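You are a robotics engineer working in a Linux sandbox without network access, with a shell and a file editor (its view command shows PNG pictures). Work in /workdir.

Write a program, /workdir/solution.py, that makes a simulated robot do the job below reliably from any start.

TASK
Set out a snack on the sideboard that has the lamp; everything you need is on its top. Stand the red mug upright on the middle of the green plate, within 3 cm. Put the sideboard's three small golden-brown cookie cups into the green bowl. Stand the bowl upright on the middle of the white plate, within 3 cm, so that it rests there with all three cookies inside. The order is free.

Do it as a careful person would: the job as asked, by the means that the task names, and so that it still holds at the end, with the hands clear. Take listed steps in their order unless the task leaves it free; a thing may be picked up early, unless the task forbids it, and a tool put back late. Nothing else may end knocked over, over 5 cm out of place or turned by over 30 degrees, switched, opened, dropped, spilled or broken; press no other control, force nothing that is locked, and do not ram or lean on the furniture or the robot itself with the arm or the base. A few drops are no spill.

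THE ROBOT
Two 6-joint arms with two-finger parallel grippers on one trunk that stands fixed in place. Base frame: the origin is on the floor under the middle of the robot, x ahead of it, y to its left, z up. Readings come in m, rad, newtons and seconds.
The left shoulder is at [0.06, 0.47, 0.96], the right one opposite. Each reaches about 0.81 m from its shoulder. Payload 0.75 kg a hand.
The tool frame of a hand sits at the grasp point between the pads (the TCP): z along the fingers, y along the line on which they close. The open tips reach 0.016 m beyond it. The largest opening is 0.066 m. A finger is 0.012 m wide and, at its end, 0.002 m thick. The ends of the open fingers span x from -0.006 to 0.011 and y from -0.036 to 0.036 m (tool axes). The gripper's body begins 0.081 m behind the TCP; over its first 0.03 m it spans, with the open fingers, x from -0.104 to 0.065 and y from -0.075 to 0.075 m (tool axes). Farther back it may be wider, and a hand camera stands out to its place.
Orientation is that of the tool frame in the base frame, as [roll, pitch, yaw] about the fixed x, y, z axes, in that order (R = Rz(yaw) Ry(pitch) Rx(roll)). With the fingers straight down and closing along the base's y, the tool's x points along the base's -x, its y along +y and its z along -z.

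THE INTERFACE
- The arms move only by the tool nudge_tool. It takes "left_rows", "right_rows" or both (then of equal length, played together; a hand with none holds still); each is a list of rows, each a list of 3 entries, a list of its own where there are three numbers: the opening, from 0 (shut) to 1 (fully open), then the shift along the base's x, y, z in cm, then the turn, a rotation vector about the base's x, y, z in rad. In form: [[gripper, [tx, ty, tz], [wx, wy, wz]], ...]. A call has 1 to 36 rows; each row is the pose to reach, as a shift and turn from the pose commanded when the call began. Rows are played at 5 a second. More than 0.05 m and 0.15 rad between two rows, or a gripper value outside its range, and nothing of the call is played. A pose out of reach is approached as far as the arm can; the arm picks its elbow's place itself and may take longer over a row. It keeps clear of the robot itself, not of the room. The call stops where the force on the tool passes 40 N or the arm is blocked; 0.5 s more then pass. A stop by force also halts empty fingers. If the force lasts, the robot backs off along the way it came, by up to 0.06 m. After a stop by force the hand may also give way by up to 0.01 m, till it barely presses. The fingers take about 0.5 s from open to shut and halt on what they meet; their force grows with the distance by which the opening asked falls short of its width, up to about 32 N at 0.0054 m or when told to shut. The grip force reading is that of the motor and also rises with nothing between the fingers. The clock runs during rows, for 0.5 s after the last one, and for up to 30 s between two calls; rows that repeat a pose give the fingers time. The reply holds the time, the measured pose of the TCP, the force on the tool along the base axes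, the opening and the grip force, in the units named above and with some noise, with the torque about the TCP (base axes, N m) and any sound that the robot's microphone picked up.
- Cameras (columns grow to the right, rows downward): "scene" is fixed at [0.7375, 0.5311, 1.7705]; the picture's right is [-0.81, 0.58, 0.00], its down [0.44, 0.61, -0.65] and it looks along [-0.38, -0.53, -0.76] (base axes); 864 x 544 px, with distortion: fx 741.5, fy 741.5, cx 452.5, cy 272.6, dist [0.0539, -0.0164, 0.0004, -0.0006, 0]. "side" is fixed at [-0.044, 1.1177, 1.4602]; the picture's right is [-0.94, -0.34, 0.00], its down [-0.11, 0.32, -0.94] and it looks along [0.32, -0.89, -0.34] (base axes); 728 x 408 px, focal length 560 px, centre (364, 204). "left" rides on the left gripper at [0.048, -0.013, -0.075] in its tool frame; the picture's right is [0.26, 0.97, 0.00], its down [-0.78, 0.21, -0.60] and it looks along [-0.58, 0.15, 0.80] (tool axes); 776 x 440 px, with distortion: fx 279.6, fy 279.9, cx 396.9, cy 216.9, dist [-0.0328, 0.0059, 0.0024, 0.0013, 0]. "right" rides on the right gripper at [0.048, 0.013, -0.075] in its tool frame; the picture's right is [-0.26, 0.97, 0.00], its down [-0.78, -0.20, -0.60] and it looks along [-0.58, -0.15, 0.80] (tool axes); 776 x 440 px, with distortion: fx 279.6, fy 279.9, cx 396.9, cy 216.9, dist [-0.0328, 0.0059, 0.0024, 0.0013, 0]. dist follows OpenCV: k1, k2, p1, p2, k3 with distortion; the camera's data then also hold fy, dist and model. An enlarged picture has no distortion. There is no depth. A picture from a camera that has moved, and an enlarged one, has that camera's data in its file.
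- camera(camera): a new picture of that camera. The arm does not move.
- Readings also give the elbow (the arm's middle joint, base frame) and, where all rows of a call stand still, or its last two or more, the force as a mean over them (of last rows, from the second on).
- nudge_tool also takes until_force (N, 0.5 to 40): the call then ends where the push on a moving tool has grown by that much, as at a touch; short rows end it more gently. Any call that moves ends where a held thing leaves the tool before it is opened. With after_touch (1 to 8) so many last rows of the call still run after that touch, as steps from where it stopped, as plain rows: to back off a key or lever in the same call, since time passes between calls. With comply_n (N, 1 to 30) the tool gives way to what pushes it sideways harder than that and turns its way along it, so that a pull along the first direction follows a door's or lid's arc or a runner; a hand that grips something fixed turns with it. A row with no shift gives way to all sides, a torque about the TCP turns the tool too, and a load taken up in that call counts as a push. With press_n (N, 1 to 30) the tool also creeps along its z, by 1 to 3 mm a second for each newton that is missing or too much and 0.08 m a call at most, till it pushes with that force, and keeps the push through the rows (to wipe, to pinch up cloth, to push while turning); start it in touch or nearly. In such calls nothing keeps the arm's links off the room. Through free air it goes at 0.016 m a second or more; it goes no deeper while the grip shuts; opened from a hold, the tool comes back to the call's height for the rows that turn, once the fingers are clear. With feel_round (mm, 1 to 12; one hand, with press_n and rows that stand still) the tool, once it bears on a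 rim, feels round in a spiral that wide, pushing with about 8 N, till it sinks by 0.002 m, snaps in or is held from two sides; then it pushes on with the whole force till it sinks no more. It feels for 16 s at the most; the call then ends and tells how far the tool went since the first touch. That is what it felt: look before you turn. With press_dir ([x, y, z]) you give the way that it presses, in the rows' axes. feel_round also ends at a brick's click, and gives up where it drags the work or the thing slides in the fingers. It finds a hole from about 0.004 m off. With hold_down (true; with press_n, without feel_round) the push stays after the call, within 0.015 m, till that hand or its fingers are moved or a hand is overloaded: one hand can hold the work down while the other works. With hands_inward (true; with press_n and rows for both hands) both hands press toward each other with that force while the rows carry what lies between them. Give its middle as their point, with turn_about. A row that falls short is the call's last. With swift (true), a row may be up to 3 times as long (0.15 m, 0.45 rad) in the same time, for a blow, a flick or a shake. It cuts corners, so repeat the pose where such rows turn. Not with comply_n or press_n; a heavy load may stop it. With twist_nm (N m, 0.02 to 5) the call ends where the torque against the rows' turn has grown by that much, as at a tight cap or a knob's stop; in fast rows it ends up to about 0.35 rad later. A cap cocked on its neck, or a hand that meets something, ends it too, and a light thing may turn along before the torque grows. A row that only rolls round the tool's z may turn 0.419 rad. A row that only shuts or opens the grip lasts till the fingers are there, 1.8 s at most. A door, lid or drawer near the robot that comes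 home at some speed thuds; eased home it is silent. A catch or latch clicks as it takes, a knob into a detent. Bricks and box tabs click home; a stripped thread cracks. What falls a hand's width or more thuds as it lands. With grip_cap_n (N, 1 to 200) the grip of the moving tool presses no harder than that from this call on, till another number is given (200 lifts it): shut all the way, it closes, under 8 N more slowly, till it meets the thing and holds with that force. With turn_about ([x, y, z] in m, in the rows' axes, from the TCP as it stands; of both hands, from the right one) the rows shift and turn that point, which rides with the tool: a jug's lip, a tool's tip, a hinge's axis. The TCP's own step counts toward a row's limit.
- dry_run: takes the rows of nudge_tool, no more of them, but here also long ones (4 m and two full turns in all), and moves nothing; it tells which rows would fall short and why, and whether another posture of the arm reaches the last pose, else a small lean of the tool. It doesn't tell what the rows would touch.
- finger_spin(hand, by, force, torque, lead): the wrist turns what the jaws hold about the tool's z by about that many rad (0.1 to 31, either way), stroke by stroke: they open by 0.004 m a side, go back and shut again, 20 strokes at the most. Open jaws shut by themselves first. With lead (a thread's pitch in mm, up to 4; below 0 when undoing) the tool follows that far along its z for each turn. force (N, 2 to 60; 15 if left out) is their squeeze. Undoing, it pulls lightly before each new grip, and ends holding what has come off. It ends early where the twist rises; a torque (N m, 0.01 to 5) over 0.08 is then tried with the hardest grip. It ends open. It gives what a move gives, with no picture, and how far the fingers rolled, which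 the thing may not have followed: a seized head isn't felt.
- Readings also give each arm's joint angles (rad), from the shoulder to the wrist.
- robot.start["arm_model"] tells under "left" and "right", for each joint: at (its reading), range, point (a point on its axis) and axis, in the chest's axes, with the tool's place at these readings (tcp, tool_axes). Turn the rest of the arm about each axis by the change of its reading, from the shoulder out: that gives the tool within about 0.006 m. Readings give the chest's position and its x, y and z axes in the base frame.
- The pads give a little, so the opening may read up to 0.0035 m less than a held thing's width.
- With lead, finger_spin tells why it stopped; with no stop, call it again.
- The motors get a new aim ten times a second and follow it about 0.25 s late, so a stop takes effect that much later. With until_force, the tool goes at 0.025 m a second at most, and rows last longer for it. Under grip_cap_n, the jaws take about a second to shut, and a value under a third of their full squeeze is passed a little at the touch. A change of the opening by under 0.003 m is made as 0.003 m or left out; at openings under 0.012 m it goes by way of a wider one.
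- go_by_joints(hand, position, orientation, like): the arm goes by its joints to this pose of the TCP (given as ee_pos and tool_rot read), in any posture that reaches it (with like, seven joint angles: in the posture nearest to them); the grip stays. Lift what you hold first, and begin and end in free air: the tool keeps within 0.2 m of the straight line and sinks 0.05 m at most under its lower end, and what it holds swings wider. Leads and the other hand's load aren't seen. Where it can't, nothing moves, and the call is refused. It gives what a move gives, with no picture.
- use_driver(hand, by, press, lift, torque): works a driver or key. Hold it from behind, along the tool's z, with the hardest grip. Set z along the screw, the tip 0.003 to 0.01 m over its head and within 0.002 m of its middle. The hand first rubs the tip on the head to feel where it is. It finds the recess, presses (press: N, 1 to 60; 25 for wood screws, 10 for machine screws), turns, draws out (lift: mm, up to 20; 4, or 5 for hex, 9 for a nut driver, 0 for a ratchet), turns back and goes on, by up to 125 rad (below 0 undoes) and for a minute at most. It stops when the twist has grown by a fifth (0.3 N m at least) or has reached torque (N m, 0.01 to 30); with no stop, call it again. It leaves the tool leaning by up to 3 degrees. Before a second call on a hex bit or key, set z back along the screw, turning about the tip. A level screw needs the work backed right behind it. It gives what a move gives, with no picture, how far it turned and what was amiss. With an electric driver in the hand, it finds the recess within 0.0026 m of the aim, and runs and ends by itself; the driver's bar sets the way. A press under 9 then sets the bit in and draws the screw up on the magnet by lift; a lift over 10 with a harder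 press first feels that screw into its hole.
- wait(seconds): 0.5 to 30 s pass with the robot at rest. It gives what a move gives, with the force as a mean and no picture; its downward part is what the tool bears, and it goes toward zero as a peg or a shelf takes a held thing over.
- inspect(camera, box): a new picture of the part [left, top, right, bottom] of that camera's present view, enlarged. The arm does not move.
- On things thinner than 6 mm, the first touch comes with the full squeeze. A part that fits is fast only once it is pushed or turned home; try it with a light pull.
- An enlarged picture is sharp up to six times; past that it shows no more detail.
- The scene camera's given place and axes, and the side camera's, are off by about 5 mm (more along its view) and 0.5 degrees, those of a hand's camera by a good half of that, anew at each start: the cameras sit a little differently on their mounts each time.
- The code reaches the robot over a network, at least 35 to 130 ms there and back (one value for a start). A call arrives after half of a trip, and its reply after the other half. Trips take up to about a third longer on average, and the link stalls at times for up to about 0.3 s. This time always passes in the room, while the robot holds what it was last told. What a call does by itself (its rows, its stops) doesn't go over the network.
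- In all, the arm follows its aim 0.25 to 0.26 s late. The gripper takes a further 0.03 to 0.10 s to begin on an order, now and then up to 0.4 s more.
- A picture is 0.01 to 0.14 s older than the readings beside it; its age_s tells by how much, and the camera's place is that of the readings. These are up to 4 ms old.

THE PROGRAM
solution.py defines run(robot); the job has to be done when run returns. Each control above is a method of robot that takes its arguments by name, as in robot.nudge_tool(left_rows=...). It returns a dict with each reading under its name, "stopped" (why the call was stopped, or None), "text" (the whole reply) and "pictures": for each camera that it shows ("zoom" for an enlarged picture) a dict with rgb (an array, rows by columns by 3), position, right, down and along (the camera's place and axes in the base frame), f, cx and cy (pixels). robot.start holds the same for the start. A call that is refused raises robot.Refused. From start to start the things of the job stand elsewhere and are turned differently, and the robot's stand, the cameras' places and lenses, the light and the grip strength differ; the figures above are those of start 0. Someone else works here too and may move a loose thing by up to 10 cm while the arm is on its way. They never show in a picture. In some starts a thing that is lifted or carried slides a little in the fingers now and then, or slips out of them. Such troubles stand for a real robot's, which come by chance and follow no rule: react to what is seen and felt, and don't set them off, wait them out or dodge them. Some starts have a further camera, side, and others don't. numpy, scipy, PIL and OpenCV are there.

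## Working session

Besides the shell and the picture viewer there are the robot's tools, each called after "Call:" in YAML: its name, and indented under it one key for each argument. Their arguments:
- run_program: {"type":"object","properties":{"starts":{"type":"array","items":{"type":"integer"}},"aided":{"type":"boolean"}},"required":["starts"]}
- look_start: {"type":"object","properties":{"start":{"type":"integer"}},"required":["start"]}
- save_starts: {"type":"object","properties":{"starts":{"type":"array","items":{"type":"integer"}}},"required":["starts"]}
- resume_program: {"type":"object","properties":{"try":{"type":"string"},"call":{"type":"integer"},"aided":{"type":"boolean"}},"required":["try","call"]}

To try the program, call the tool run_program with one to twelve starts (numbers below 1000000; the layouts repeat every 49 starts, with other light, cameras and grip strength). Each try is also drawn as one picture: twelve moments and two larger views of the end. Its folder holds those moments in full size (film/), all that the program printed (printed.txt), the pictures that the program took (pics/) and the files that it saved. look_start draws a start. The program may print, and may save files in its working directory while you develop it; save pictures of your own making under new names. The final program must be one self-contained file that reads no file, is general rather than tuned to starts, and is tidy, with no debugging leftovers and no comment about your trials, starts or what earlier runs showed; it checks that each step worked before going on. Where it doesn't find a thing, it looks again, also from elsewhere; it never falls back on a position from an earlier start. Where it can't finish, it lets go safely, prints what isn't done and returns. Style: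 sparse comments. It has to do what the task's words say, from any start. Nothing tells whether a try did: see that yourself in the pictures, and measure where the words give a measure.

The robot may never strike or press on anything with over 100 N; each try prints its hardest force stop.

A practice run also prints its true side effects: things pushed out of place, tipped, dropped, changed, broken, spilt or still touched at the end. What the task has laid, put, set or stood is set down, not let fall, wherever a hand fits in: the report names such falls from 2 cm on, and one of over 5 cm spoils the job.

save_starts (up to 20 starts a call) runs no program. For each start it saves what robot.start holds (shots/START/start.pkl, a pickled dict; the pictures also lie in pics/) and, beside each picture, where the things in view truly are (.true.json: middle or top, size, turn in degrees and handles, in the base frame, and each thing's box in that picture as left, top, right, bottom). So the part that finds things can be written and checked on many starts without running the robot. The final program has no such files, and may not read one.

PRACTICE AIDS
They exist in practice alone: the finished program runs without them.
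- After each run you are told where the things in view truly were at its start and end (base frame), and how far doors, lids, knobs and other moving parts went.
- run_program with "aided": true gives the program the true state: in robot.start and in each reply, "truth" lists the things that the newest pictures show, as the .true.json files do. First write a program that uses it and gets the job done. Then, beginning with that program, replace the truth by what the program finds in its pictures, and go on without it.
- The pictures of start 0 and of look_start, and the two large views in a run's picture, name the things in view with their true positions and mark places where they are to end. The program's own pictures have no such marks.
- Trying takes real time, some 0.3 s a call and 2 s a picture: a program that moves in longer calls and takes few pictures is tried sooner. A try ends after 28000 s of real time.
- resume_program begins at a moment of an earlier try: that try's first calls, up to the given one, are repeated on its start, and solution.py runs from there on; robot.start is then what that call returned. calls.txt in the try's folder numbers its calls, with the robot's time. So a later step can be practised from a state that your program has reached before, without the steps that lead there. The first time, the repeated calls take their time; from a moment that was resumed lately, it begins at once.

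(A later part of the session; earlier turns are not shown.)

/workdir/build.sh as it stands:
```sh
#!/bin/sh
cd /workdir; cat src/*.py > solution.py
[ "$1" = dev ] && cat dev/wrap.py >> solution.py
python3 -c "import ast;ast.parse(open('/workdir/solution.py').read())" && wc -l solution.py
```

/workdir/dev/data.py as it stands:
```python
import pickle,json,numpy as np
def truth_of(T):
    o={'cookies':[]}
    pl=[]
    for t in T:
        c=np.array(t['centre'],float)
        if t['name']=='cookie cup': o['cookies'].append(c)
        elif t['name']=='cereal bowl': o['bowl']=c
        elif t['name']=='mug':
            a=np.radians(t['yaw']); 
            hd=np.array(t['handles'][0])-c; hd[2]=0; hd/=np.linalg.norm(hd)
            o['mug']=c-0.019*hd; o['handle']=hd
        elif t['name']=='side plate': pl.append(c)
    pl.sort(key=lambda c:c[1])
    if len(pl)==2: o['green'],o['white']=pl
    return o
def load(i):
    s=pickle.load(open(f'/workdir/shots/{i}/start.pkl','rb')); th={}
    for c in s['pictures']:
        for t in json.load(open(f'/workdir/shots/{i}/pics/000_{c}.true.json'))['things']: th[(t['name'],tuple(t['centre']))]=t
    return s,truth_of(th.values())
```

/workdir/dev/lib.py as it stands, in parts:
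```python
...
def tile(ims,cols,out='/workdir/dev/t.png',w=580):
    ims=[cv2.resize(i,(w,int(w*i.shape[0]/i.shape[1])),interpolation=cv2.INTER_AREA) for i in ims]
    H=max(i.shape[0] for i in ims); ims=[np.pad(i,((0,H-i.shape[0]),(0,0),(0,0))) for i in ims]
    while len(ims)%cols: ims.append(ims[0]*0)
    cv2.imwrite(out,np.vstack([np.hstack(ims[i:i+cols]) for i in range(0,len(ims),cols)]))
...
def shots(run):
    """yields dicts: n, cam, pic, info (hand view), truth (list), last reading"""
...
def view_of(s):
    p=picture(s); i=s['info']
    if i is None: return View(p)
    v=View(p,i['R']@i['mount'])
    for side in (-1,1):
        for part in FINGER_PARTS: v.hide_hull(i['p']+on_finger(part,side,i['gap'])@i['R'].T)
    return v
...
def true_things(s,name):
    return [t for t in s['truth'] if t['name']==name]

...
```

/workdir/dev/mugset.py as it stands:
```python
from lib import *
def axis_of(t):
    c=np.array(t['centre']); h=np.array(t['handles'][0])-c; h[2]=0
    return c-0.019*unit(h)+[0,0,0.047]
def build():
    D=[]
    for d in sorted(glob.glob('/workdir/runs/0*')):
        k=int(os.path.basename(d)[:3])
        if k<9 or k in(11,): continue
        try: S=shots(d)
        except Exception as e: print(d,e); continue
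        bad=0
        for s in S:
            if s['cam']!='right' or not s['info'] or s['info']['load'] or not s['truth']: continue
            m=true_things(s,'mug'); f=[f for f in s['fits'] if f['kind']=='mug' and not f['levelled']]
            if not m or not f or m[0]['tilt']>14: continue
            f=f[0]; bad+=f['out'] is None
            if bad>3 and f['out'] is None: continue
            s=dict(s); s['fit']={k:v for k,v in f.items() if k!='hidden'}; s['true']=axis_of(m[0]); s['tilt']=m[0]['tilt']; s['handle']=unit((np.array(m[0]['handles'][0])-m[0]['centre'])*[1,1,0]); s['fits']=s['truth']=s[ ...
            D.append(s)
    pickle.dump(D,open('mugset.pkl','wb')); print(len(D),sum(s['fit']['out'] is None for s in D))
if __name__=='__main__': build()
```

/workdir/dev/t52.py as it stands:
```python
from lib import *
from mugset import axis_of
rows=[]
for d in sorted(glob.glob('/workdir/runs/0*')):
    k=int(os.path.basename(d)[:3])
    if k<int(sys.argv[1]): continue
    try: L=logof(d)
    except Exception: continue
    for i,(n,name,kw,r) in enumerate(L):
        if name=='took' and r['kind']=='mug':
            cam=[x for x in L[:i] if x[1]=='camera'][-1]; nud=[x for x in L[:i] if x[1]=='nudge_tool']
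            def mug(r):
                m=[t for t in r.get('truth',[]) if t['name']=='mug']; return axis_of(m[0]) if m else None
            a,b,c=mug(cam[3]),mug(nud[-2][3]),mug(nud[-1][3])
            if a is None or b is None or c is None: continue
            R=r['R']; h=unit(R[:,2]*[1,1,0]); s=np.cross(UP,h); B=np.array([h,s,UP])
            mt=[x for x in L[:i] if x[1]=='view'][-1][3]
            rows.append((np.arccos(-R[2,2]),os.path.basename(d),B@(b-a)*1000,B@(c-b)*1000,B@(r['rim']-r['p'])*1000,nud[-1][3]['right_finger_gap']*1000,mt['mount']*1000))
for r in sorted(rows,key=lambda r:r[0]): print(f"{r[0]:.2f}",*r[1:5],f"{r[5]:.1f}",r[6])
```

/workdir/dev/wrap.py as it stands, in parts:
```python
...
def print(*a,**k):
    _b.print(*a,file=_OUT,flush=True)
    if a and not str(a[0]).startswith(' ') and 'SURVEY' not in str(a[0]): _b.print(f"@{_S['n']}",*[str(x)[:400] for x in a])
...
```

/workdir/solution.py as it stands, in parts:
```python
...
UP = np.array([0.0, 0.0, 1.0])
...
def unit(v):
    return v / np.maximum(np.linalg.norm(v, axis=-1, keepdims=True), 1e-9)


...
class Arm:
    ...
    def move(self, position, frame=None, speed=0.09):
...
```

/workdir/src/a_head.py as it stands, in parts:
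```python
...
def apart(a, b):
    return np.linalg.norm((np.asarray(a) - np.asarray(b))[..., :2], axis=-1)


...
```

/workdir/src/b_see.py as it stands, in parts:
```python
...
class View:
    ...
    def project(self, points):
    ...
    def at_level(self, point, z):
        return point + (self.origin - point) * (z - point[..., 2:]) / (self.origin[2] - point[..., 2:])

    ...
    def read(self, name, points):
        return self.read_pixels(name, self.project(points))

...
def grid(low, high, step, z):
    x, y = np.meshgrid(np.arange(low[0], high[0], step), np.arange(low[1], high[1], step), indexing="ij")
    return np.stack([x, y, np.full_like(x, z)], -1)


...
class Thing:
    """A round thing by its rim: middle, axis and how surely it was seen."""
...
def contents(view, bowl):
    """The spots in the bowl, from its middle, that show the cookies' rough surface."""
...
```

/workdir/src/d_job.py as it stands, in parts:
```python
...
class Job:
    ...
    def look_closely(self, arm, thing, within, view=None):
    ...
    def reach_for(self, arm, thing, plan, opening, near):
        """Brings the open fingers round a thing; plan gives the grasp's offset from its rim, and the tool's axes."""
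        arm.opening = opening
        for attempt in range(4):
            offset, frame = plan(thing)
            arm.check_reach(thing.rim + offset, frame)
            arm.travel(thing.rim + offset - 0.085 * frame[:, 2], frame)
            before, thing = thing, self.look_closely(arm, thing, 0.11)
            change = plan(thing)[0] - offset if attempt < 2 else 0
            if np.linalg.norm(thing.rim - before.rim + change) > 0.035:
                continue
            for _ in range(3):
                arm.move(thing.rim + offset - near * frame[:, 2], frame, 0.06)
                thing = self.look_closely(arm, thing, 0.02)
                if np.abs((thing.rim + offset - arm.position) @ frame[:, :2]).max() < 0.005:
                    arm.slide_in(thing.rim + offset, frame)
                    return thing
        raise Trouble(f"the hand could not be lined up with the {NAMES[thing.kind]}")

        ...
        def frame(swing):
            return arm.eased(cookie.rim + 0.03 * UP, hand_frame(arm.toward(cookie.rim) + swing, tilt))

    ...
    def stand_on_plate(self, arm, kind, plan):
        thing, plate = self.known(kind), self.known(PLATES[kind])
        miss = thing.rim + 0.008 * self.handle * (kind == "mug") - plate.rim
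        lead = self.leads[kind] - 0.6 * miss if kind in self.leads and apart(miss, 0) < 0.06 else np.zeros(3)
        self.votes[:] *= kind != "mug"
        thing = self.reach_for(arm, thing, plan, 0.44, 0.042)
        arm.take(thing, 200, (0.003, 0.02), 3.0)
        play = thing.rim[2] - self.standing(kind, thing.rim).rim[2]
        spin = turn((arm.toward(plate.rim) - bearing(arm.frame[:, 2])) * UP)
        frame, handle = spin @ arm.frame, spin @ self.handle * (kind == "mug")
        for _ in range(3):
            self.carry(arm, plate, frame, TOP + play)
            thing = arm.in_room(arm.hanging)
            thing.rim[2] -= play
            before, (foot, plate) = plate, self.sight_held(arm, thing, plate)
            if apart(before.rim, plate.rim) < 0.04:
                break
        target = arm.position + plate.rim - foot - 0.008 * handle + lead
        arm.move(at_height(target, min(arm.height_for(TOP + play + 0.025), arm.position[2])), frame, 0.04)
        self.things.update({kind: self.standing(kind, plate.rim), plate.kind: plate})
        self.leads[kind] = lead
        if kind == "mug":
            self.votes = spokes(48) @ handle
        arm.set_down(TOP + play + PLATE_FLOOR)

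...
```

```bash
cd /workdir && sed -n '191,296p' runs/023_start99/log.txt | cut -c1-150; cd dev; cat > t53.py <<'E'
from lib import *
S=[s for s in shots('023_start99') if s['cam']=='left' and s['n'] in (74,110,135)]
ims=[]
for s in S:
    v=view_of(s); f=s['fits'][0]; t=Thing('bowl',*f['out'][:2]); c=contents(v,t); im=cv2.imread(s['file'])
    u=v.project(t.rim).astype(int); im2=im.copy()
    for p in v.project(t.rim+c): cv2.circle(im2,tuple(p.astype(int)),1,(255,0,0),-1)
    print(len(c),t.rim,t.axis)
    for i in (im,im2): ims.append(np.pad(i,((150,150),(150,150),(0,0)))[u[1]+10:u[1]+290,u[0]+10:u[0]+290])
tile(ims,6,w=280)
E
python3 t53.py
```

```text
   142 200s r mv[340 -139 1056] e[-1 -1 -2] F[-7 -11 -4] g28.9
  143 look mug[394 -145 989] tr0.89 tl0 e[-2 -5 -5]/0 mt0.85 handle[-13 -99] v0.34
   144 202s r mv[356 -130 1013] e[0 -1 -2] F[0 1 7] g28.9
  145 look mug[397 -146 990] tr0.83 tl0 e[1 -6 -4]/0 mt0.85 handle[-13 -99] v0.77
   146 205s r mv[373 -118 976] e[3 -1 -1] F[0 1 6] g28.9
  147 grip (0, 200) g7.2 f23.1 at[376 -119 974]
      ~148 mug [407 -156 973] tilt 10 d27
   148 208s r mv[376 -119 987] e[4 3 6] F[1 1 -13] g5.7
  149 tracked mug[401 -143 1015] tr0.82 tl8 e[-5 -6 -5]/10 drop -7 bottom 17 slide -4 axis [-13 -1]
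      ~150 mug [436 -167 977] tilt 10 d31
   150 210s r mv[410 -124 997] e[-0 -2 1] F[-13 -11 -8] g5.3
  151 tracked mug[431 -154 1019] tr0.80 tl7 e[-5 -6 -5]/10 drop -7 bottom 22 slide -4 axis [-12 0]
      ~152 mug [468 -173 986] tilt 10 d34
   152 212s r mv[444 -130 1007] e[-0 0 -0] F[-14 -11 -8] g5.3
  153 tracked mug[463 -158 1028] tr0.86 tl7 e[-6 -4 -5]/10 drop -7 bottom 30 slide -4 axis [-12 1]
      ~154 mug [501 -179 985] tilt 11 d34
   154 214s r mv[479 -135 1006] e[1 -0 -1] F[-16 -12 -8] g5.3
  155 tracked mug[497 -165 1027] tr0.88 tl8 e[-6 -5 -5]/11 drop -7 bottom 29 slide -3 axis [-13 2]
      ~156 mug [531 -186 986] tilt 10 d31
   156 216s r mv[513 -140 1006] e[0 -1 0] F[-18 -13 -8] g5.3
  157 tracked mug[529 -171 1028] tr0.85 tl8 e[-7 -4 -5]/10 drop -7 bottom 30 slide -3 axis [-13 3]
      ~158 mug [570 -191 978] tilt 12 d39
   158 218s r mv[548 -145 1004] e[2 -2 -2] F[-21 -13 -10] g4.2
  159 tracked mug[564 -180 1021] tr0.88 tl12 e[-10 -8 -4]/12 drop -5 bottom 22 slide -3 axis [-20 -5]
      ~160 mug [601 -197 971] tilt 12 d31
   160 220s r mv[582 -151 994] e[1 -1 1] F[-24 -13 -10] g4.2
  161 tracked mug[596 -185 1014] tr0.89 tl12 e[-9 -7 -4]/12 drop -5 bottom 15 slide -3 axis [-19 -5]
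  162 fit mug[596 -185 1019] -> mug[591 -177 1019] tr0.99 tl11 e[-15 1 1]/12
  162 fit green[595 -183 919] -> green[595 -184 919] tr0.80 tl1 e[-5 1 0]/0
  held guess foot[614 -181 927] used foot[609 -176 927] plate[595 -184 919]
      ~163 mug [590 -194 968] tilt 11 d13
   163 223s r mv[573 -153 995] e[-1 2 -3] F[27 17 2] g4.2
      ~164 mug [590 -194 960] tilt 12 d8
   164 224s r mv[571 -150 987] e[-1 0 -2] F[26 16 1] g4.2
  167 lower [964 7] True at[570 -151 982]
      ~168 mug [595 -181 954] tilt 1 d16
  168 grip (0.42,) g28.1 f0.5 at[570 -151 983]
   169 230s r mv[550 -162 1039] e[-0 2 -2] F[1 -0 -9] g28.1
  handle [-38 -92 0]
   170 234s r mv[267 -313 1090] e[-4 -1 5] F[10 7 6] g28.1
  172 fit bowl[605 27 974] -> bowl[605 26 974] tr0.98 tl1 e[-5 1 -1]/1
  173 fit mug[585 -180 1000] -> mug[584 -164 1000] tr1.00 tl1 e[-4 -1 -1]/0
  174 fit green[596 -184 919] -> green[595 -184 919] tr1.00 tl0 e[-5 1 0]/0
  175 fit white[604 20 920] -> white[606 21 920] tr1.00 tl0 e[-4 2 0]/1
175 SURVEY bias[5 1] bowl[605 26 974] tr0.98 tl1 e[-5 1 -1]/1 | mug[584 -164 1000] tr1.00 tl1 e[-4 -1 -1]/0 | green[595 -184 919] tr1.00 tl0 e[-5 1 0]
   176 241s r mv[535 -150 1062] e[-0 -1 -4] F[-18 -12 -8] g28.1
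  177 look mug[585 -168 997] tr0.90 tl0 e[-3 -5 -4]/0 mt0.85 handle[26 -97] v0.16
   178 244s r mv[553 -144 1021] e[1 -3 -2] F[1 1 6] g28.1
  179 look mug[590 -169 997] tr0.98 tl0 e[2 -6 -4]/0 mt0.85 handle[26 -97] v0.31
   180 247s r mv[573 -136 983] e[1 -1 0] F[-20 -14 -5] g28.1
  181 grip (0, 200) g7.2 f22.8 at[575 -136 984]
      ~182 mug [599 -180 973] tilt 2 d19
   182 249s r mv[575 -136 999] e[3 2 2] F[-24 -16 -11] g6.8
  183 tracked mug[593 -169 1016] tr0.83 tl3 e[2 -6 -4]/2 drop -2 bottom 20 slide -3 axis [-2 -4]
      ~184 mug [603 -198 964] tilt 2 d21
   184 252s r mv[582 -150 997] e[1 -2 -4] F[28 17 2] g6.8
  185 tracked mug[598 -186 1007] tr0.84 tl2 e[2 -6 -4]/2 drop -2 bottom 12 slide -3 axis [-0 -3]
  186 fit mug[598 -186 1010] -> mug[592 -179 1010] tr1.00 tl1 e[-4 1 -1]/2
  186 fit green[595 -184 919] -> green[596 -185 919] tr0.80 tl0 e[-4 0 0]/0
  held guess foot[598 -183 917] used foot[593 -182 917] plate[596 -185 919]
      ~187 mug [614 -203 969] tilt 3 d13
   187 254s r mv[593 -155 992] e[1 -3 5] F[-25 -15 -11] g6.8
      ~188 mug [612 -205 961] tilt 2 d8
   188 255s r mv[594 -157 991] e[-1 -1 -2] F[7 3 5] g6.8
  192 lower [968 7] True at[594 -157 983]
  193 grip (0.42,) g27.7 f0.0 at[594 -158 981]
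   194 261s r mv[573 -169 1036] e[2 2 -0] F[1 -1 -8] g27.7
  handle [26 -97 0]
   195 266s r mv[267 -313 1090] e[-3 -3 10] F[10 7 6] g27.7
  197 fit bowl[605 26 974] -> bowl[605 25 974] tr0.98 tl1 e[-5 0 -1]/1
  198 fit mug[605 -195 1000] -> mug[603 -189 1000] tr0.98 tl1 e[-4 -2 -1]/0
  199 fit green[596 -184 919] -> green[596 -185 919] tr1.00 tl1 e[-4 0 0]/0
  200 fit white[604 20 920] -> white[606 20 920] tr1.00 tl0 e[-4 1 0]/1
200 SURVEY bias[6 -0] bowl[605 25 974] tr0.98 tl1 e[-5 0 -1]/1 | mug[603 -189 1000] tr0.98 tl1 e[-4 -2 -1]/0 | green[596 -185 919] tr1.00 tl1 e[-4 0 0
   201 273s r mv[555 -172 1062] e[-0 1 -4] F[-21 -13 -10] g27.7
  202 look mug[606 -191 997] tr0.95 tl0 e[-0 -5 -4]/0 mt0.85 handle[0 -0] v0.09
   203 276s r mv[575 -166 1021] e[-0 -4 -2] F[2 2 7] g27.7
  204 look mug[609 -193 997] tr0.92 tl0 e[2 -6 -4]/0 mt0.85 handle[0 -0] v0.09
   205 278s r mv[594 -159 983] e[3 -1 4] F[-6 -4 3] g27.7
   206 280s r mv[594 -159 983] e[1 0 -1] F[2 0 4] g27.7
  207 grip (0, 200) g7.2 f22.9 at[594 -158 981]
      ~208 mug [618 -200 980] tilt 3 d25
   208 282s r mv[594 -158 997] e[4 3 9] F[15 9 -4] g7.2
  209 tracked mug[611 -190 1023] tr0.86 tl4 e[0 -8 -4]/3 drop -2 bottom 27 slide -3 axis [-4 -5]
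      ~210 mug [599 -196 968] tilt 2 d23
   210 284s r mv[580 -150 995] e[-1 0 -1] F[28 17 1] g7.2
  211 tracked mug[593 -184 1011] tr0.87 tl1 e[1 -5 -4]/2 drop -2 bottom 16 slide -2 axis [-1 -2]
  212 fit mug[593 -184 1014] -> mug[588 -179 1014] tr1.00 tl2 e[-3 -0 -1]/2
  212 fit green[596 -185 919] -> green[596 -186 919] tr0.80 tl1 e[-4 -1 0]/0
  held guess foot[594 -182 920] used foot[589 -181 920] plate[596 -186 919]
      ~213 mug [609 -201 971] tilt 3 d12
   213 287s r mv[589 -155 993] e[0 -0 3] F[-25 -15 -10] g7.2
      ~214 mug [608 -202 963] tilt 3 d8
   214 288s r mv[589 -155 988] e[-1 -1 0] F[8 5 3] g7.2
  218 lower [965 7] True at[590 -155 981]
  219 grip (0.42,) g28.1 f0.1 at[588 -156 977]
   220 294s r mv[568 -167 1032] e[2 4 -0] F[-0 -1 -9] g28.1
  handle [0 0 0]
   221 299s r mv[267 -313 1090] e[-2 -4 7] F[11 7 6] g28.1
  223 fit bowl[605 25 974] -> bowl[606 24 974] tr0.99 tl1 e[-4 -1 -1]/1
  224 fit mug[600 -200 1000] -> mug[598 -188 1000] tr0.99 tl1 e[-3 -3 -1]/0
  225 fit green[596 -184 919] -> green[596 -186 919] tr1.00 tl1 e[-4 -1 0]/0
  226 fit white[608 20 920] -> white[606 18 920] tr1.00 tl0 e[-4 -1 0]/1
226 SURVEY bias[6 -1] bowl[606 24 974] tr0.99 tl1 e[-4 -1 -1]/1 | mug[598 -188 1000] tr0.99 tl1 e[-3 -3 -1]/0 | green[596 -186 919] tr1.00 tl1 e[-4 -1
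   227 304s l mv[300 200 1110] e[-0 -0 -1] F[-10 12 -11] g65.7
  228 fit cookie[776 -276 924] -> None
410 [ 0.4 -0.   1. ] [0.  0.1 1. ]
413 [ 0.4 -0.   1. ] [0.  0.1 1. ]
310 [0.6 0.  1. ] [0. 0. 1.]
```

View /workdir/dev/t.png

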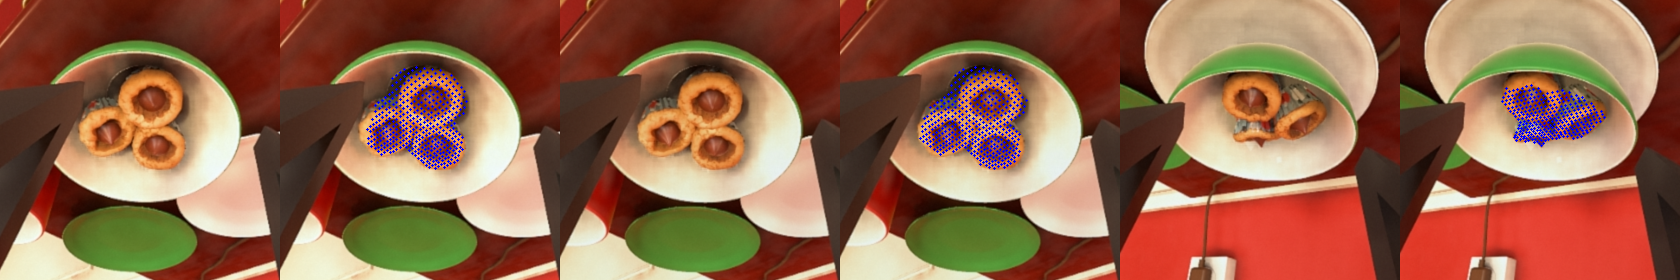

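```bash
cd /workdir && sed -n '130,184p' runs/023_start99/log.txt | cut -c1-110; cd dev; cat > t54.py <<'E'
from lib import *
from multiprocessing import Pool
def one(d):
    o=[]
    try: S=shots(d)
    except Exception: return o
    for s in S:
        if s['cam']!='left' or not s['info'] or s['info']['gap']<0.062 or not s['fits'] or s['fits'][0]['kind']!='bowl' or s['fits'][0]['out'] is None or s['fits'][0]['levelled']: continue
        b=true_things(s,'cereal bowl')
        if not b: continue
        n=sum(apart(c['centre'],b[0]['centre'])<0.06 for c in true_things(s,'cookie cup'))
        tl=max([c['tilt'] for c in true_things(s,'cookie cup')]+[0])
        v=view_of(s); t=Thing('bowl',*s['fits'][0]['out'][:2]); c=contents(v,t)
        sp=grid([-0.05,-0.05],[0.05,0.05],0.004,-0.026).reshape(-1,3); sp=sp[apart(sp,0)<0.05]
        vis=np.mean((apart(v.at_level(t.rim+sp,t.rim[2]),t.rim)<0.068)&np.isfinite(v.read('blue',t.rim+sp)))
        o.append((os.path.basename(d),s['n'],n,len(c),vis,tl))
    return o
R=sum(Pool(2).map(one,[d for d in sorted(glob.glob('/workdir/runs/0*')) if int(os.path.basename(d)[:3])>=14]),[])
pickle.dump(R,open('t54.pkl','wb'))
A=np.array([r[2:] for r in R])
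for n in (1,2,3):
    for lo,hi in ((0,0.8),(0.8,0.9),(0.9,0.97),(0.97,1.01)):
        a=A[(A[:,0]==n)&(A[:,2]>=lo)&(A[:,2]<hi)]
        if len(a): print(n,lo,hi,len(a),np.percentile(a[:,1],[0,5,50,95,100]),np.percentile(a[:,1]/a[:,2],[0,5,50,95,100]))
print([(r[0],r[5]) for r in R if r[5]>45])
E
python3 t54.py
```

```text
   111 159s l mv[435 98 1040] e[1 2 -0] F[21 -16 8] g28.9
   112 160s l mv[435 98 1030] e[0 1 1] F[21 -17 6] g28.9
  113 look bowl[423 -4 972] tr0.98 tl0 e[-0 1 4]/0 mt0.94
   114 162s l mv[439 79 995] e[-2 0 -4] F[2 -0 6] g28.9
  115 look bowl[424 -3 972] tr1.00 tl0 e[1 2 4]/0 mt0.94
   116 164s l mv[437 63 956] e[-1 -1 -0] F[3 -1 7] g28.9
  117 grip (0, 200) g9.5 f23.1 at[437 63 954]
      ~118 cookie cup [453 -18 976] tilt 2 d37
      ~118 cereal bowl [426 -11 971] tilt 1 d37
      ~118 cookie cup [416 5 966] tilt 2 d36
      ~118 cookie cup [412 -38 976] tilt 14 d36
   118 167s l mv[437 63 992] e[3 -3 -1] F[1 1 -15] g9.9
      ~119 cookie cup [497 -5 974] tilt 1 d46
      ~119 cereal bowl [468 -5 969] tilt 1 d42
      ~119 cookie cup [455 8 965] tilt 1 d28
      ~119 cookie cup [462 -35 974] tilt 15 d19
   119 168s l mv[466 64 993] e[-2 3 -3] F[-20 16 -8] g9.9
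      ~120 cookie cup [545 4 973] tilt 36 d49
      ~120 cereal bowl [517 -6 974] tilt 3 d49
      ~120 cookie cup [500 0 970] tilt 2 d7
      ~120 cookie cup [529 -36 976] tilt 34 d45
   120 170s l mv[496 65 994] e[1 -1 -1] F[-22 20 -11] g9.1
      ~121 cookie cup [587 19 978] tilt 35 d45
      ~121 cereal bowl [562 3 980] tilt 5 d46
      ~121 cookie cup [545 4 974] tilt 5 d1
      ~121 cookie cup [581 -22 983] tilt 30 d46
   121 171s l mv[525 66 993] e[0 1 -1] F[-21 18 -10] g9.1
      ~122 cookie cup [626 37 982] tilt 38 d43
      ~122 cereal bowl [607 14 983] tilt 10 d46
      ~122 cookie cup [589 11 977] tilt 11 d8
      ~122 cookie cup [630 -4 989] tilt 28 d50
   122 172s l mv[555 67 991] e[1 1 -3] F[-22 18 -9] g9.1
  123 fit bowl[604 26 1010] -> bowl[598 14 1010] tr1.00 tl10 e[-9 0 -7]/10
  123 fit white[605 22 920] -> white[605 21 920] tr1.00 tl1 e[-5 2 0]/1
  held guess foot[611 20 942] used foot[605 8 946] plate[605 21 920]
      ~124 cookie cup [627 49 966] tilt 37 d20
      ~124 cereal bowl [609 26 968] tilt 7 d19
      ~124 cookie cup [591 23 962] tilt 8 d19
      ~124 cookie cup [632 8 972] tilt 30 d21
   124 174s l mv[557 81 975] e[1 -1 1] F[-22 17 -10] g9.1
      ~125 cookie cup [627 51 953] tilt 37 d13
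      ~125 cereal bowl [608 28 954] tilt 7 d14
      ~125 cookie cup [590 25 949] tilt 7 d13
      ~125 cookie cup [632 10 958] tilt 30 d14
   125 175s l mv[557 80 965] e[-0 2 -2] F[6 -5 5] g9.1
  130 lower [939 7] True at[559 81 951]
      ~131 cereal bowl [611 23 941] tilt 1 d6
      ~131 cookie cup [634 4 941] tilt 34 d10
  131 grip (0.42,) g27.7 f0.2 at[558 81 949]
   132 182s l mv[539 97 1004] e[3 0 0] F[22 -18 3] g27.7
  handle [0 0 0]
   133 183s l mv[542 97 1040] e[1 -0 1] F[-9 7 -10] g65.7
   134 188s l mv[519 92 1060] e[-1 1 -2] F[11 -8 0] g65.7
  135 look bowl[607 26 975] tr0.99 tl0 e[-3 1 -0]/1 mt0.94
  135 content 310 filled 2
1 0.97 1.01 73 [121.  129.  143.  158.8 168. ] [121.  129.  143.  158.8 168. ]
2 0.97 1.01 74 [217.  247.9 283.5 311.7 338. ] [217.  247.9 283.5 311.7 338. ]
3 0.9 0.97 14 [310.  340.6 389.5 435.4 438. ] [325.5 353.9 405.9 452.6 455.9]
3 0.97 1.01 134 [333.  366.2 409.  440.4 463. ] [338.  366.7 409.  440.4 464.9]
[('015_start65', 48), ('018_start70', 70), ('018_start71', 62), ('018_start71', 62), ('018_start71', 61), ('018_start77', 57), ('018_start77', 57), ('018_start77', 58), ('018_start81', 46), ('018_start81', 66), ('018_start81', 66), ('022_start65', 49), ('022_start70', 70), ('023_start98', 57), ('023_start98', 66), ('023_start98', 70)]
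```

```bash
cd /workdir && cp -r src dev/src_023 && python3 - <<'E'
p='src/d_job.py'; s=open(p).read()
a="""            for _ in range(3):
                arm.move(thing.rim + offset - near * frame[:, 2], frame, 0.06)
                thing = self.look_closely(arm, thing, 0.02)
                if np.abs((thing.rim + offset - arm.position) @ frame[:, :2]).max() < 0.005:
"""
b="""            ready = offset - near * unit(frame[:, 2] - 0.5 * UP * (thing.kind == "mug"))
            for _ in range(3):
                arm.move(thing.rim + ready, frame, 0.06)
                thing = self.look_closely(arm, thing, 0.02)
                if np.abs((thing.rim + ready - arm.position) @ frame[:, :2]).max() < 0.005:
"""
assert a in s; s=s.replace(a,b)
a="thing = self.reach_for(arm, thing, plan, 0.44, 0.042)"
assert a in s; s=s.replace(a,'thing = self.reach_for(arm, thing, plan, 0.62 if kind == "mug" else 0.44, 0.042)')
open(p,'w').write(s)
E
./build.sh dev; cat dev/exp_resume.py; grep -n "SURVEY" runs/023_start87/log.txt | cut -c1-30; grep -n "SURVEY" runs/022_start70/log.txt | cut -c1-30;  grep -n "SURVEY" runs/022_start83/log.txt | cut -c1-30; cat dev/exp_resume.py >> solution.py
```

```text
1204 solution.py


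def _run(robot):
    robot.start=dict(robot.start)
    if 'arm_model' not in robot.start:
        robot.start['arm_model']={'left':{'point':[0,[0.06,0.47,0]]},'right':{'point':[0,[0.06,-0.47,0]]}}
    robot.start['pictures']=robot.camera(camera='scene')['pictures']
    job=Job(robot); job.placed=3; job.content=np.zeros((400,3))
    for goal in 2*['bowl','mug']: job.pursue(goal)
    job.finish()
7:7 SURVEY bias[0 0] bowl[369 
11:9 SURVEY cookies cookie[287
70:61 SURVEY cookies cookie[31
102:90 SURVEY bias[-19 21] bow
172:124 SURVEY bias[-20 21] bo
186:136 SURVEY bias[-19 21] bo
200:148 SURVEY bias[-17 13] bo
214:160 SURVEY bias[-16 5] bow
261:200 SURVEY bias[-16 5] bow
7:7 SURVEY bias[0 0] bowl[423 
12:9 SURVEY cookies cookie[361
98:81 SURVEY bias[7 9] bowl[43
162:113 SURVEY bias[4 7] bowl[
205:149 SURVEY bias[7 6] bowl[
7:7 SURVEY bias[0 0] bowl[387 
11:9 SURVEY cookies cookie[290
71:64 SURVEY cookies cookie[29
104:92 SURVEY bias[-8 1] bowl[
159:123 SURVEY bias[-7 1] bowl
212:164 SURVEY bias[-8 1] bowl
```

Call:
resume_program:
  try: "023_start87"
  call: 124
  aided: true

```text
start 87: the program ran to its end; ended at 231 s after 47 calls; force stops 0; side effects: none; picture: runs/024_start87/film.png
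truly, at the start (base frame, m): mug middle [0.311, -0.095, 0.947], turned -90.0 degrees; side plate middle [0.55, -0.035, 0.91], turned -90.0 degrees; cookie cup middle [0.291, 0.271, 0.92], turned 163.0 degrees; cereal bowl middle [0.349, 0.133, 0.934], turned -93.0 degrees; cookie cup middle [0.392, 0.375, 0.921], turned -100.0 degrees; cookie cup middle [0.317, 0.445, 0.92], turned -79.0 degrees; side plate middle [0.56, 0.17, 0.911], turned -90.0 degrees; table lamp cord middle [0.597, 0.278, 0.913]; lamp knob middle [0.349, 0.664, 0.985], turned to 90.0 degrees (shut 0.0, open 90.0)
truly, at the end (base frame, m): mug middle [0.545, -0.044, 0.954], turned -90.0 degrees; side plate middle [0.55, -0.035, 0.91], turned -90.0 degrees; cookie cup middle [0.559, 0.188, 0.935], turned 124.0 degrees; cereal bowl middle [0.557, 0.17, 0.941], turned -119.0 degrees; cookie cup middle [0.548, 0.145, 0.945], turned 153.0 degrees; cookie cup middle [0.59, 0.161, 0.95], turned -85.0 degrees; side plate middle [0.56, 0.17, 0.911], turned -90.0 degrees; lamp knob middle [0.349, 0.664, 0.985], turned to 90.0 degrees (shut 0.0, open 90.0); table lamp cord middle [0.597, 0.278, 0.913]; right sideboard drawer middle [0.472, 0.116, 0.761], slid to 0.0 (shut 0.0, open 0.34)
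truly, parts that move: lamp knob turns from 0 (shut) to 90 (open) degrees: 90 at the start, 90 to 90 on the way, 90 at the end; right sideboard drawer slides from 0 (shut) to 340 (open) mm: 0 at the start, 0 to 0 on the way, 0 at the end; wide sideboard drawer slides from 0 (shut) to 340 (open) mm: 0 at the start, 0 to 0 on the way, 0 at the end
@47 END 47 calls 228s real 94
```

Call:
resume_program:
  try: "022_start70"
  call: 113
  aided: true

```text
start 70: the program ran to its end; ended at 204 s after 39 calls; force stops 0; side effects: none; picture: runs/025_start70/film.png
truly, at the start (base frame, m): mug middle [0.423, -0.083, 0.947], turned -90.0 degrees; side plate middle [0.6, -0.085, 0.91], turned -90.0 degrees; cookie cup middle [0.363, 0.23, 0.92], turned -87.0 degrees; cereal bowl middle [0.43, 0.1, 0.934], turned -90.0 degrees; cookie cup middle [0.438, 0.23, 0.921], turned 78.0 degrees; cookie cup middle [0.365, 0.368, 0.92], turned -122.0 degrees; side plate middle [0.61, 0.12, 0.911], turned -90.0 degrees; lamp knob middle [0.399, 0.614, 0.985], turned to 90.0 degrees (shut 0.0, open 90.0); table lamp cord middle [0.647, 0.228, 0.913]
truly, at the end (base frame, m): mug middle [0.601, -0.089, 0.954], turned -85.0 degrees; side plate middle [0.6, -0.085, 0.91], turned -90.0 degrees; cookie cup middle [0.632, 0.116, 0.938], turned -47.0 degrees; cereal bowl middle [0.612, 0.13, 0.941], turned -39.0 degrees; cookie cup middle [0.591, 0.129, 0.938], turned 105.0 degrees; cookie cup middle [0.627, 0.155, 0.946], turned -79.0 degrees; side plate middle [0.61, 0.12, 0.911], turned -90.0 degrees; lamp knob middle [0.399, 0.614, 0.985], turned to 90.0 degrees (shut 0.0, open 90.0)
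truly, parts that move: lamp knob turns from 0 (shut) to 90 (open) degrees: 90 at the start, 90 to 90 on the way, 90 at the end; right sideboard drawer slides from 0 (shut) to 340 (open) mm: 0 at the start, 0 to 0 on the way, 0 at the end; wide sideboard drawer slides from 0 (shut) to 340 (open) mm: 0 at the start, 0 to 0 on the way, 0 at the end
@39 END 39 calls 200s real 71
```

Call:
resume_program:
  try: "022_start83"
  call: 123
  aided: true

```text
start 83: the program ran to its end; ended at 218 s after 46 calls; force stops 0; side effects: none; picture: runs/026_start83/film.png
truly, at the start (base frame, m): mug middle [0.305, -0.161, 0.947], turned -90.0 degrees; side plate middle [0.55, -0.135, 0.91], turned -90.0 degrees; cookie cup middle [0.29, 0.176, 0.92], turned 133.0 degrees; cereal bowl middle [0.38, 0.05, 0.934], turned -90.0 degrees; cookie cup middle [0.373, 0.17, 0.921], turned -99.0 degrees; cookie cup middle [0.292, 0.331, 0.92], turned -170.0 degrees; side plate middle [0.56, 0.07, 0.911], turned -90.0 degrees; lamp knob middle [0.349, 0.564, 0.985], turned to 90.0 degrees (shut 0.0, open 90.0); table lamp cord middle [0.597, 0.178, 0.913]; right sideboard drawer middle [0.472, 0.016, 0.761], slid to 0.0 (shut 0.0, open 0.34)
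truly, at the end (base frame, m): mug middle [0.545, -0.143, 0.954], turned -110.0 degrees; side plate middle [0.55, -0.135, 0.91], turned -90.0 degrees; cookie cup middle [0.585, 0.053, 0.946], turned 151.0 degrees; cereal bowl middle [0.56, 0.068, 0.941], turned -29.0 degrees; cookie cup middle [0.542, 0.066, 0.936], turned -30.0 degrees; cookie cup middle [0.572, 0.097, 0.949], turned -72.0 degrees; side plate middle [0.56, 0.07, 0.911], turned -90.0 degrees; lamp knob middle [0.349, 0.564, 0.985], turned to 90.0 degrees (shut 0.0, open 90.0); table lamp middle [0.349, 0.652, 1.075], turned -90.0 degrees; table lamp cord middle [0.597, 0.178, 0.913]
truly, parts that move: lamp knob turns from 0 (shut) to 90 (open) degrees: 90 at the start, 90 to 90 on the way, 90 at the end; right sideboard drawer slides from 0 (shut) to 340 (open) mm: 0 at the start, 0 to 0 on the way, 0 at the end; wide sideboard drawer slides from 0 (shut) to 340 (open) mm: 0 at the start, 0 to 0 on the way, 0 at the end
@46 END 46 calls 215s real 87
```

```bash
cd /workdir && for r in 024_start87 025_start70 026_start83; do grep -E "look mug|grip|r mv" runs/$r/log.txt | head -12 | cut -c1-130; echo; done; cd dev; python3 t52.py 24
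```

```text
   7 181s r mv[268 -112 1046] e[0 -3 -5] F[-5 -12 -5] g41.0
  8 look mug[319 -83 985] tr0.78 tl0 e[8 -7 -9]/0 mt0.62 handle[-13 -99] v0.19
   9 184s r mv[279 -76 1009] e[-0 1 -3] F[-5 -13 -2] g41.0
  10 look mug[322 -82 988] tr0.64 tl0 e[11 -6 -6]/0 mt0.62 handle[-13 -99] v0.34
   11 186s r mv[282 -74 1012] e[1 1 -1] F[-2 -1 -8] g41.0
  12 look mug[317 -86 988] tr0.74 tl0 e[6 -10 -6]/0 mt0.68 handle[-13 -99] v0.46
   13 189s r mv[277 -78 1013] e[-1 -2 1] F[9 14 2] g41.0
  14 look mug[316 -86 988] tr0.71 tl0 e[5 -10 -6]/0 mt0.68 handle[-13 -99] v0.64
   15 192s r mv[288 -63 975] e[1 -0 2] F[-6 -10 1] g41.2
  16 grip (0, 200) g10.1 f32.4 at[290 -62 977]
   17 195s r mv[290 -62 990] e[0 2 4] F[-0 -1 -14] g8.5
   19 197s r mv[322 -57 991] e[-0 -1 0] F[-8 -14 -6] g8.5

   7 165s r mv[353 -80 1046] e[1 -1 -6] F[-8 -13 -5] g41.1
  8 look mug[430 -76 983] tr0.72 tl0 e[7 -12 -11]/0 mt0.77 handle[-0 -100] v0.51
   9 168s r mv[391 -64 1008] e[1 -0 -4] F[-11 -12 -3] g41.1
  10 look mug[432 -75 985] tr0.75 tl0 e[9 -11 -9]/0 mt0.77 handle[-0 -100] v0.95
   11 172s r mv[406 -49 972] e[0 1 2] F[-11 -12 1] g41.1
  12 grip (0, 200) g9.6 f32.3 at[408 -48 974]
   13 174s r mv[408 -48 1003] e[2 2 2] F[1 -1 -14] g8.6
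   15 177s r mv[441 -49 1007] e[-1 -4 1] F[-14 -16 -8] g8.3
   17 179s r mv[474 -50 1006] e[2 -1 -0] F[-15 -16 -8] g8.3
   19 181s r mv[507 -51 1006] e[4 -4 -3] F[-18 -16 -9] g8.3
   21 183s r mv[540 -52 1003] e[0 -0 1] F[-21 -18 -9] g8.3
   23 185s r mv[574 -53 993] e[-1 0 0] F[-23 -19 -8] g8.3

   7 175s r mv[265 -147 1058] e[-4 -1 -6] F[-6 -11 -6] g41.0
  8 look mug[305 -150 990] tr0.89 tl0 e[-0 -8 -4]/0 mt0.88 handle[-0 -100] v0.35
   9 178s r mv[270 -135 1017] e[-1 -1 -5] F[-0 2 7] g41.0
  10 look mug[310 -150 989] tr0.91 tl0 e[5 -8 -5]/0 mt0.88 handle[-0 -100] v0.76
   11 180s r mv[275 -134 1016] e[3 2 1] F[-8 -11 -6] g41.0
  12 look mug[310 -151 990] tr0.94 tl0 e[5 -9 -4]/0 mt0.88 handle[-0 -100] v1.20
   13 182s r mv[283 -126 976] e[-1 -2 -3] F[-0 2 7] g41.0
  14 grip (0, 200) g6.8 f32.8 at[282 -128 972]
   15 185s r mv[282 -128 985] e[3 5 7] F[-0 2 -13] g6.8
   17 187s r mv[314 -125 985] e[-1 -1 -1] F[-10 -11 -7] g6.8
   19 189s r mv[346 -121 985] e[-1 -1 -2] F[-11 -12 -7] g6.8
   21 191s r mv[379 -118 1003] e[2 -0 1] F[-12 -12 -8] g6.8

0.42 026_start83 [0. 0. 0.] [-2.   0.9  2. ] [ -0.9 -36.1  17.7] 6.8 [0.6 0.3 0.4]
0.69 025_start70 [0. 0. 0.] [-2.9  3.1  1. ] [ -4.  -36.3  10.6] 9.6 [-1.9 -1.2  1.7]
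0.70 024_start87 [0. 0. 0.] [-3.4  1.1  3. ] [ -4.1 -35.8  10.7] 10.1 [-2.5  0.9  5.6]
```

```bash
cd /workdir && ./build.sh dev
```

```text
1204 solution.py
```

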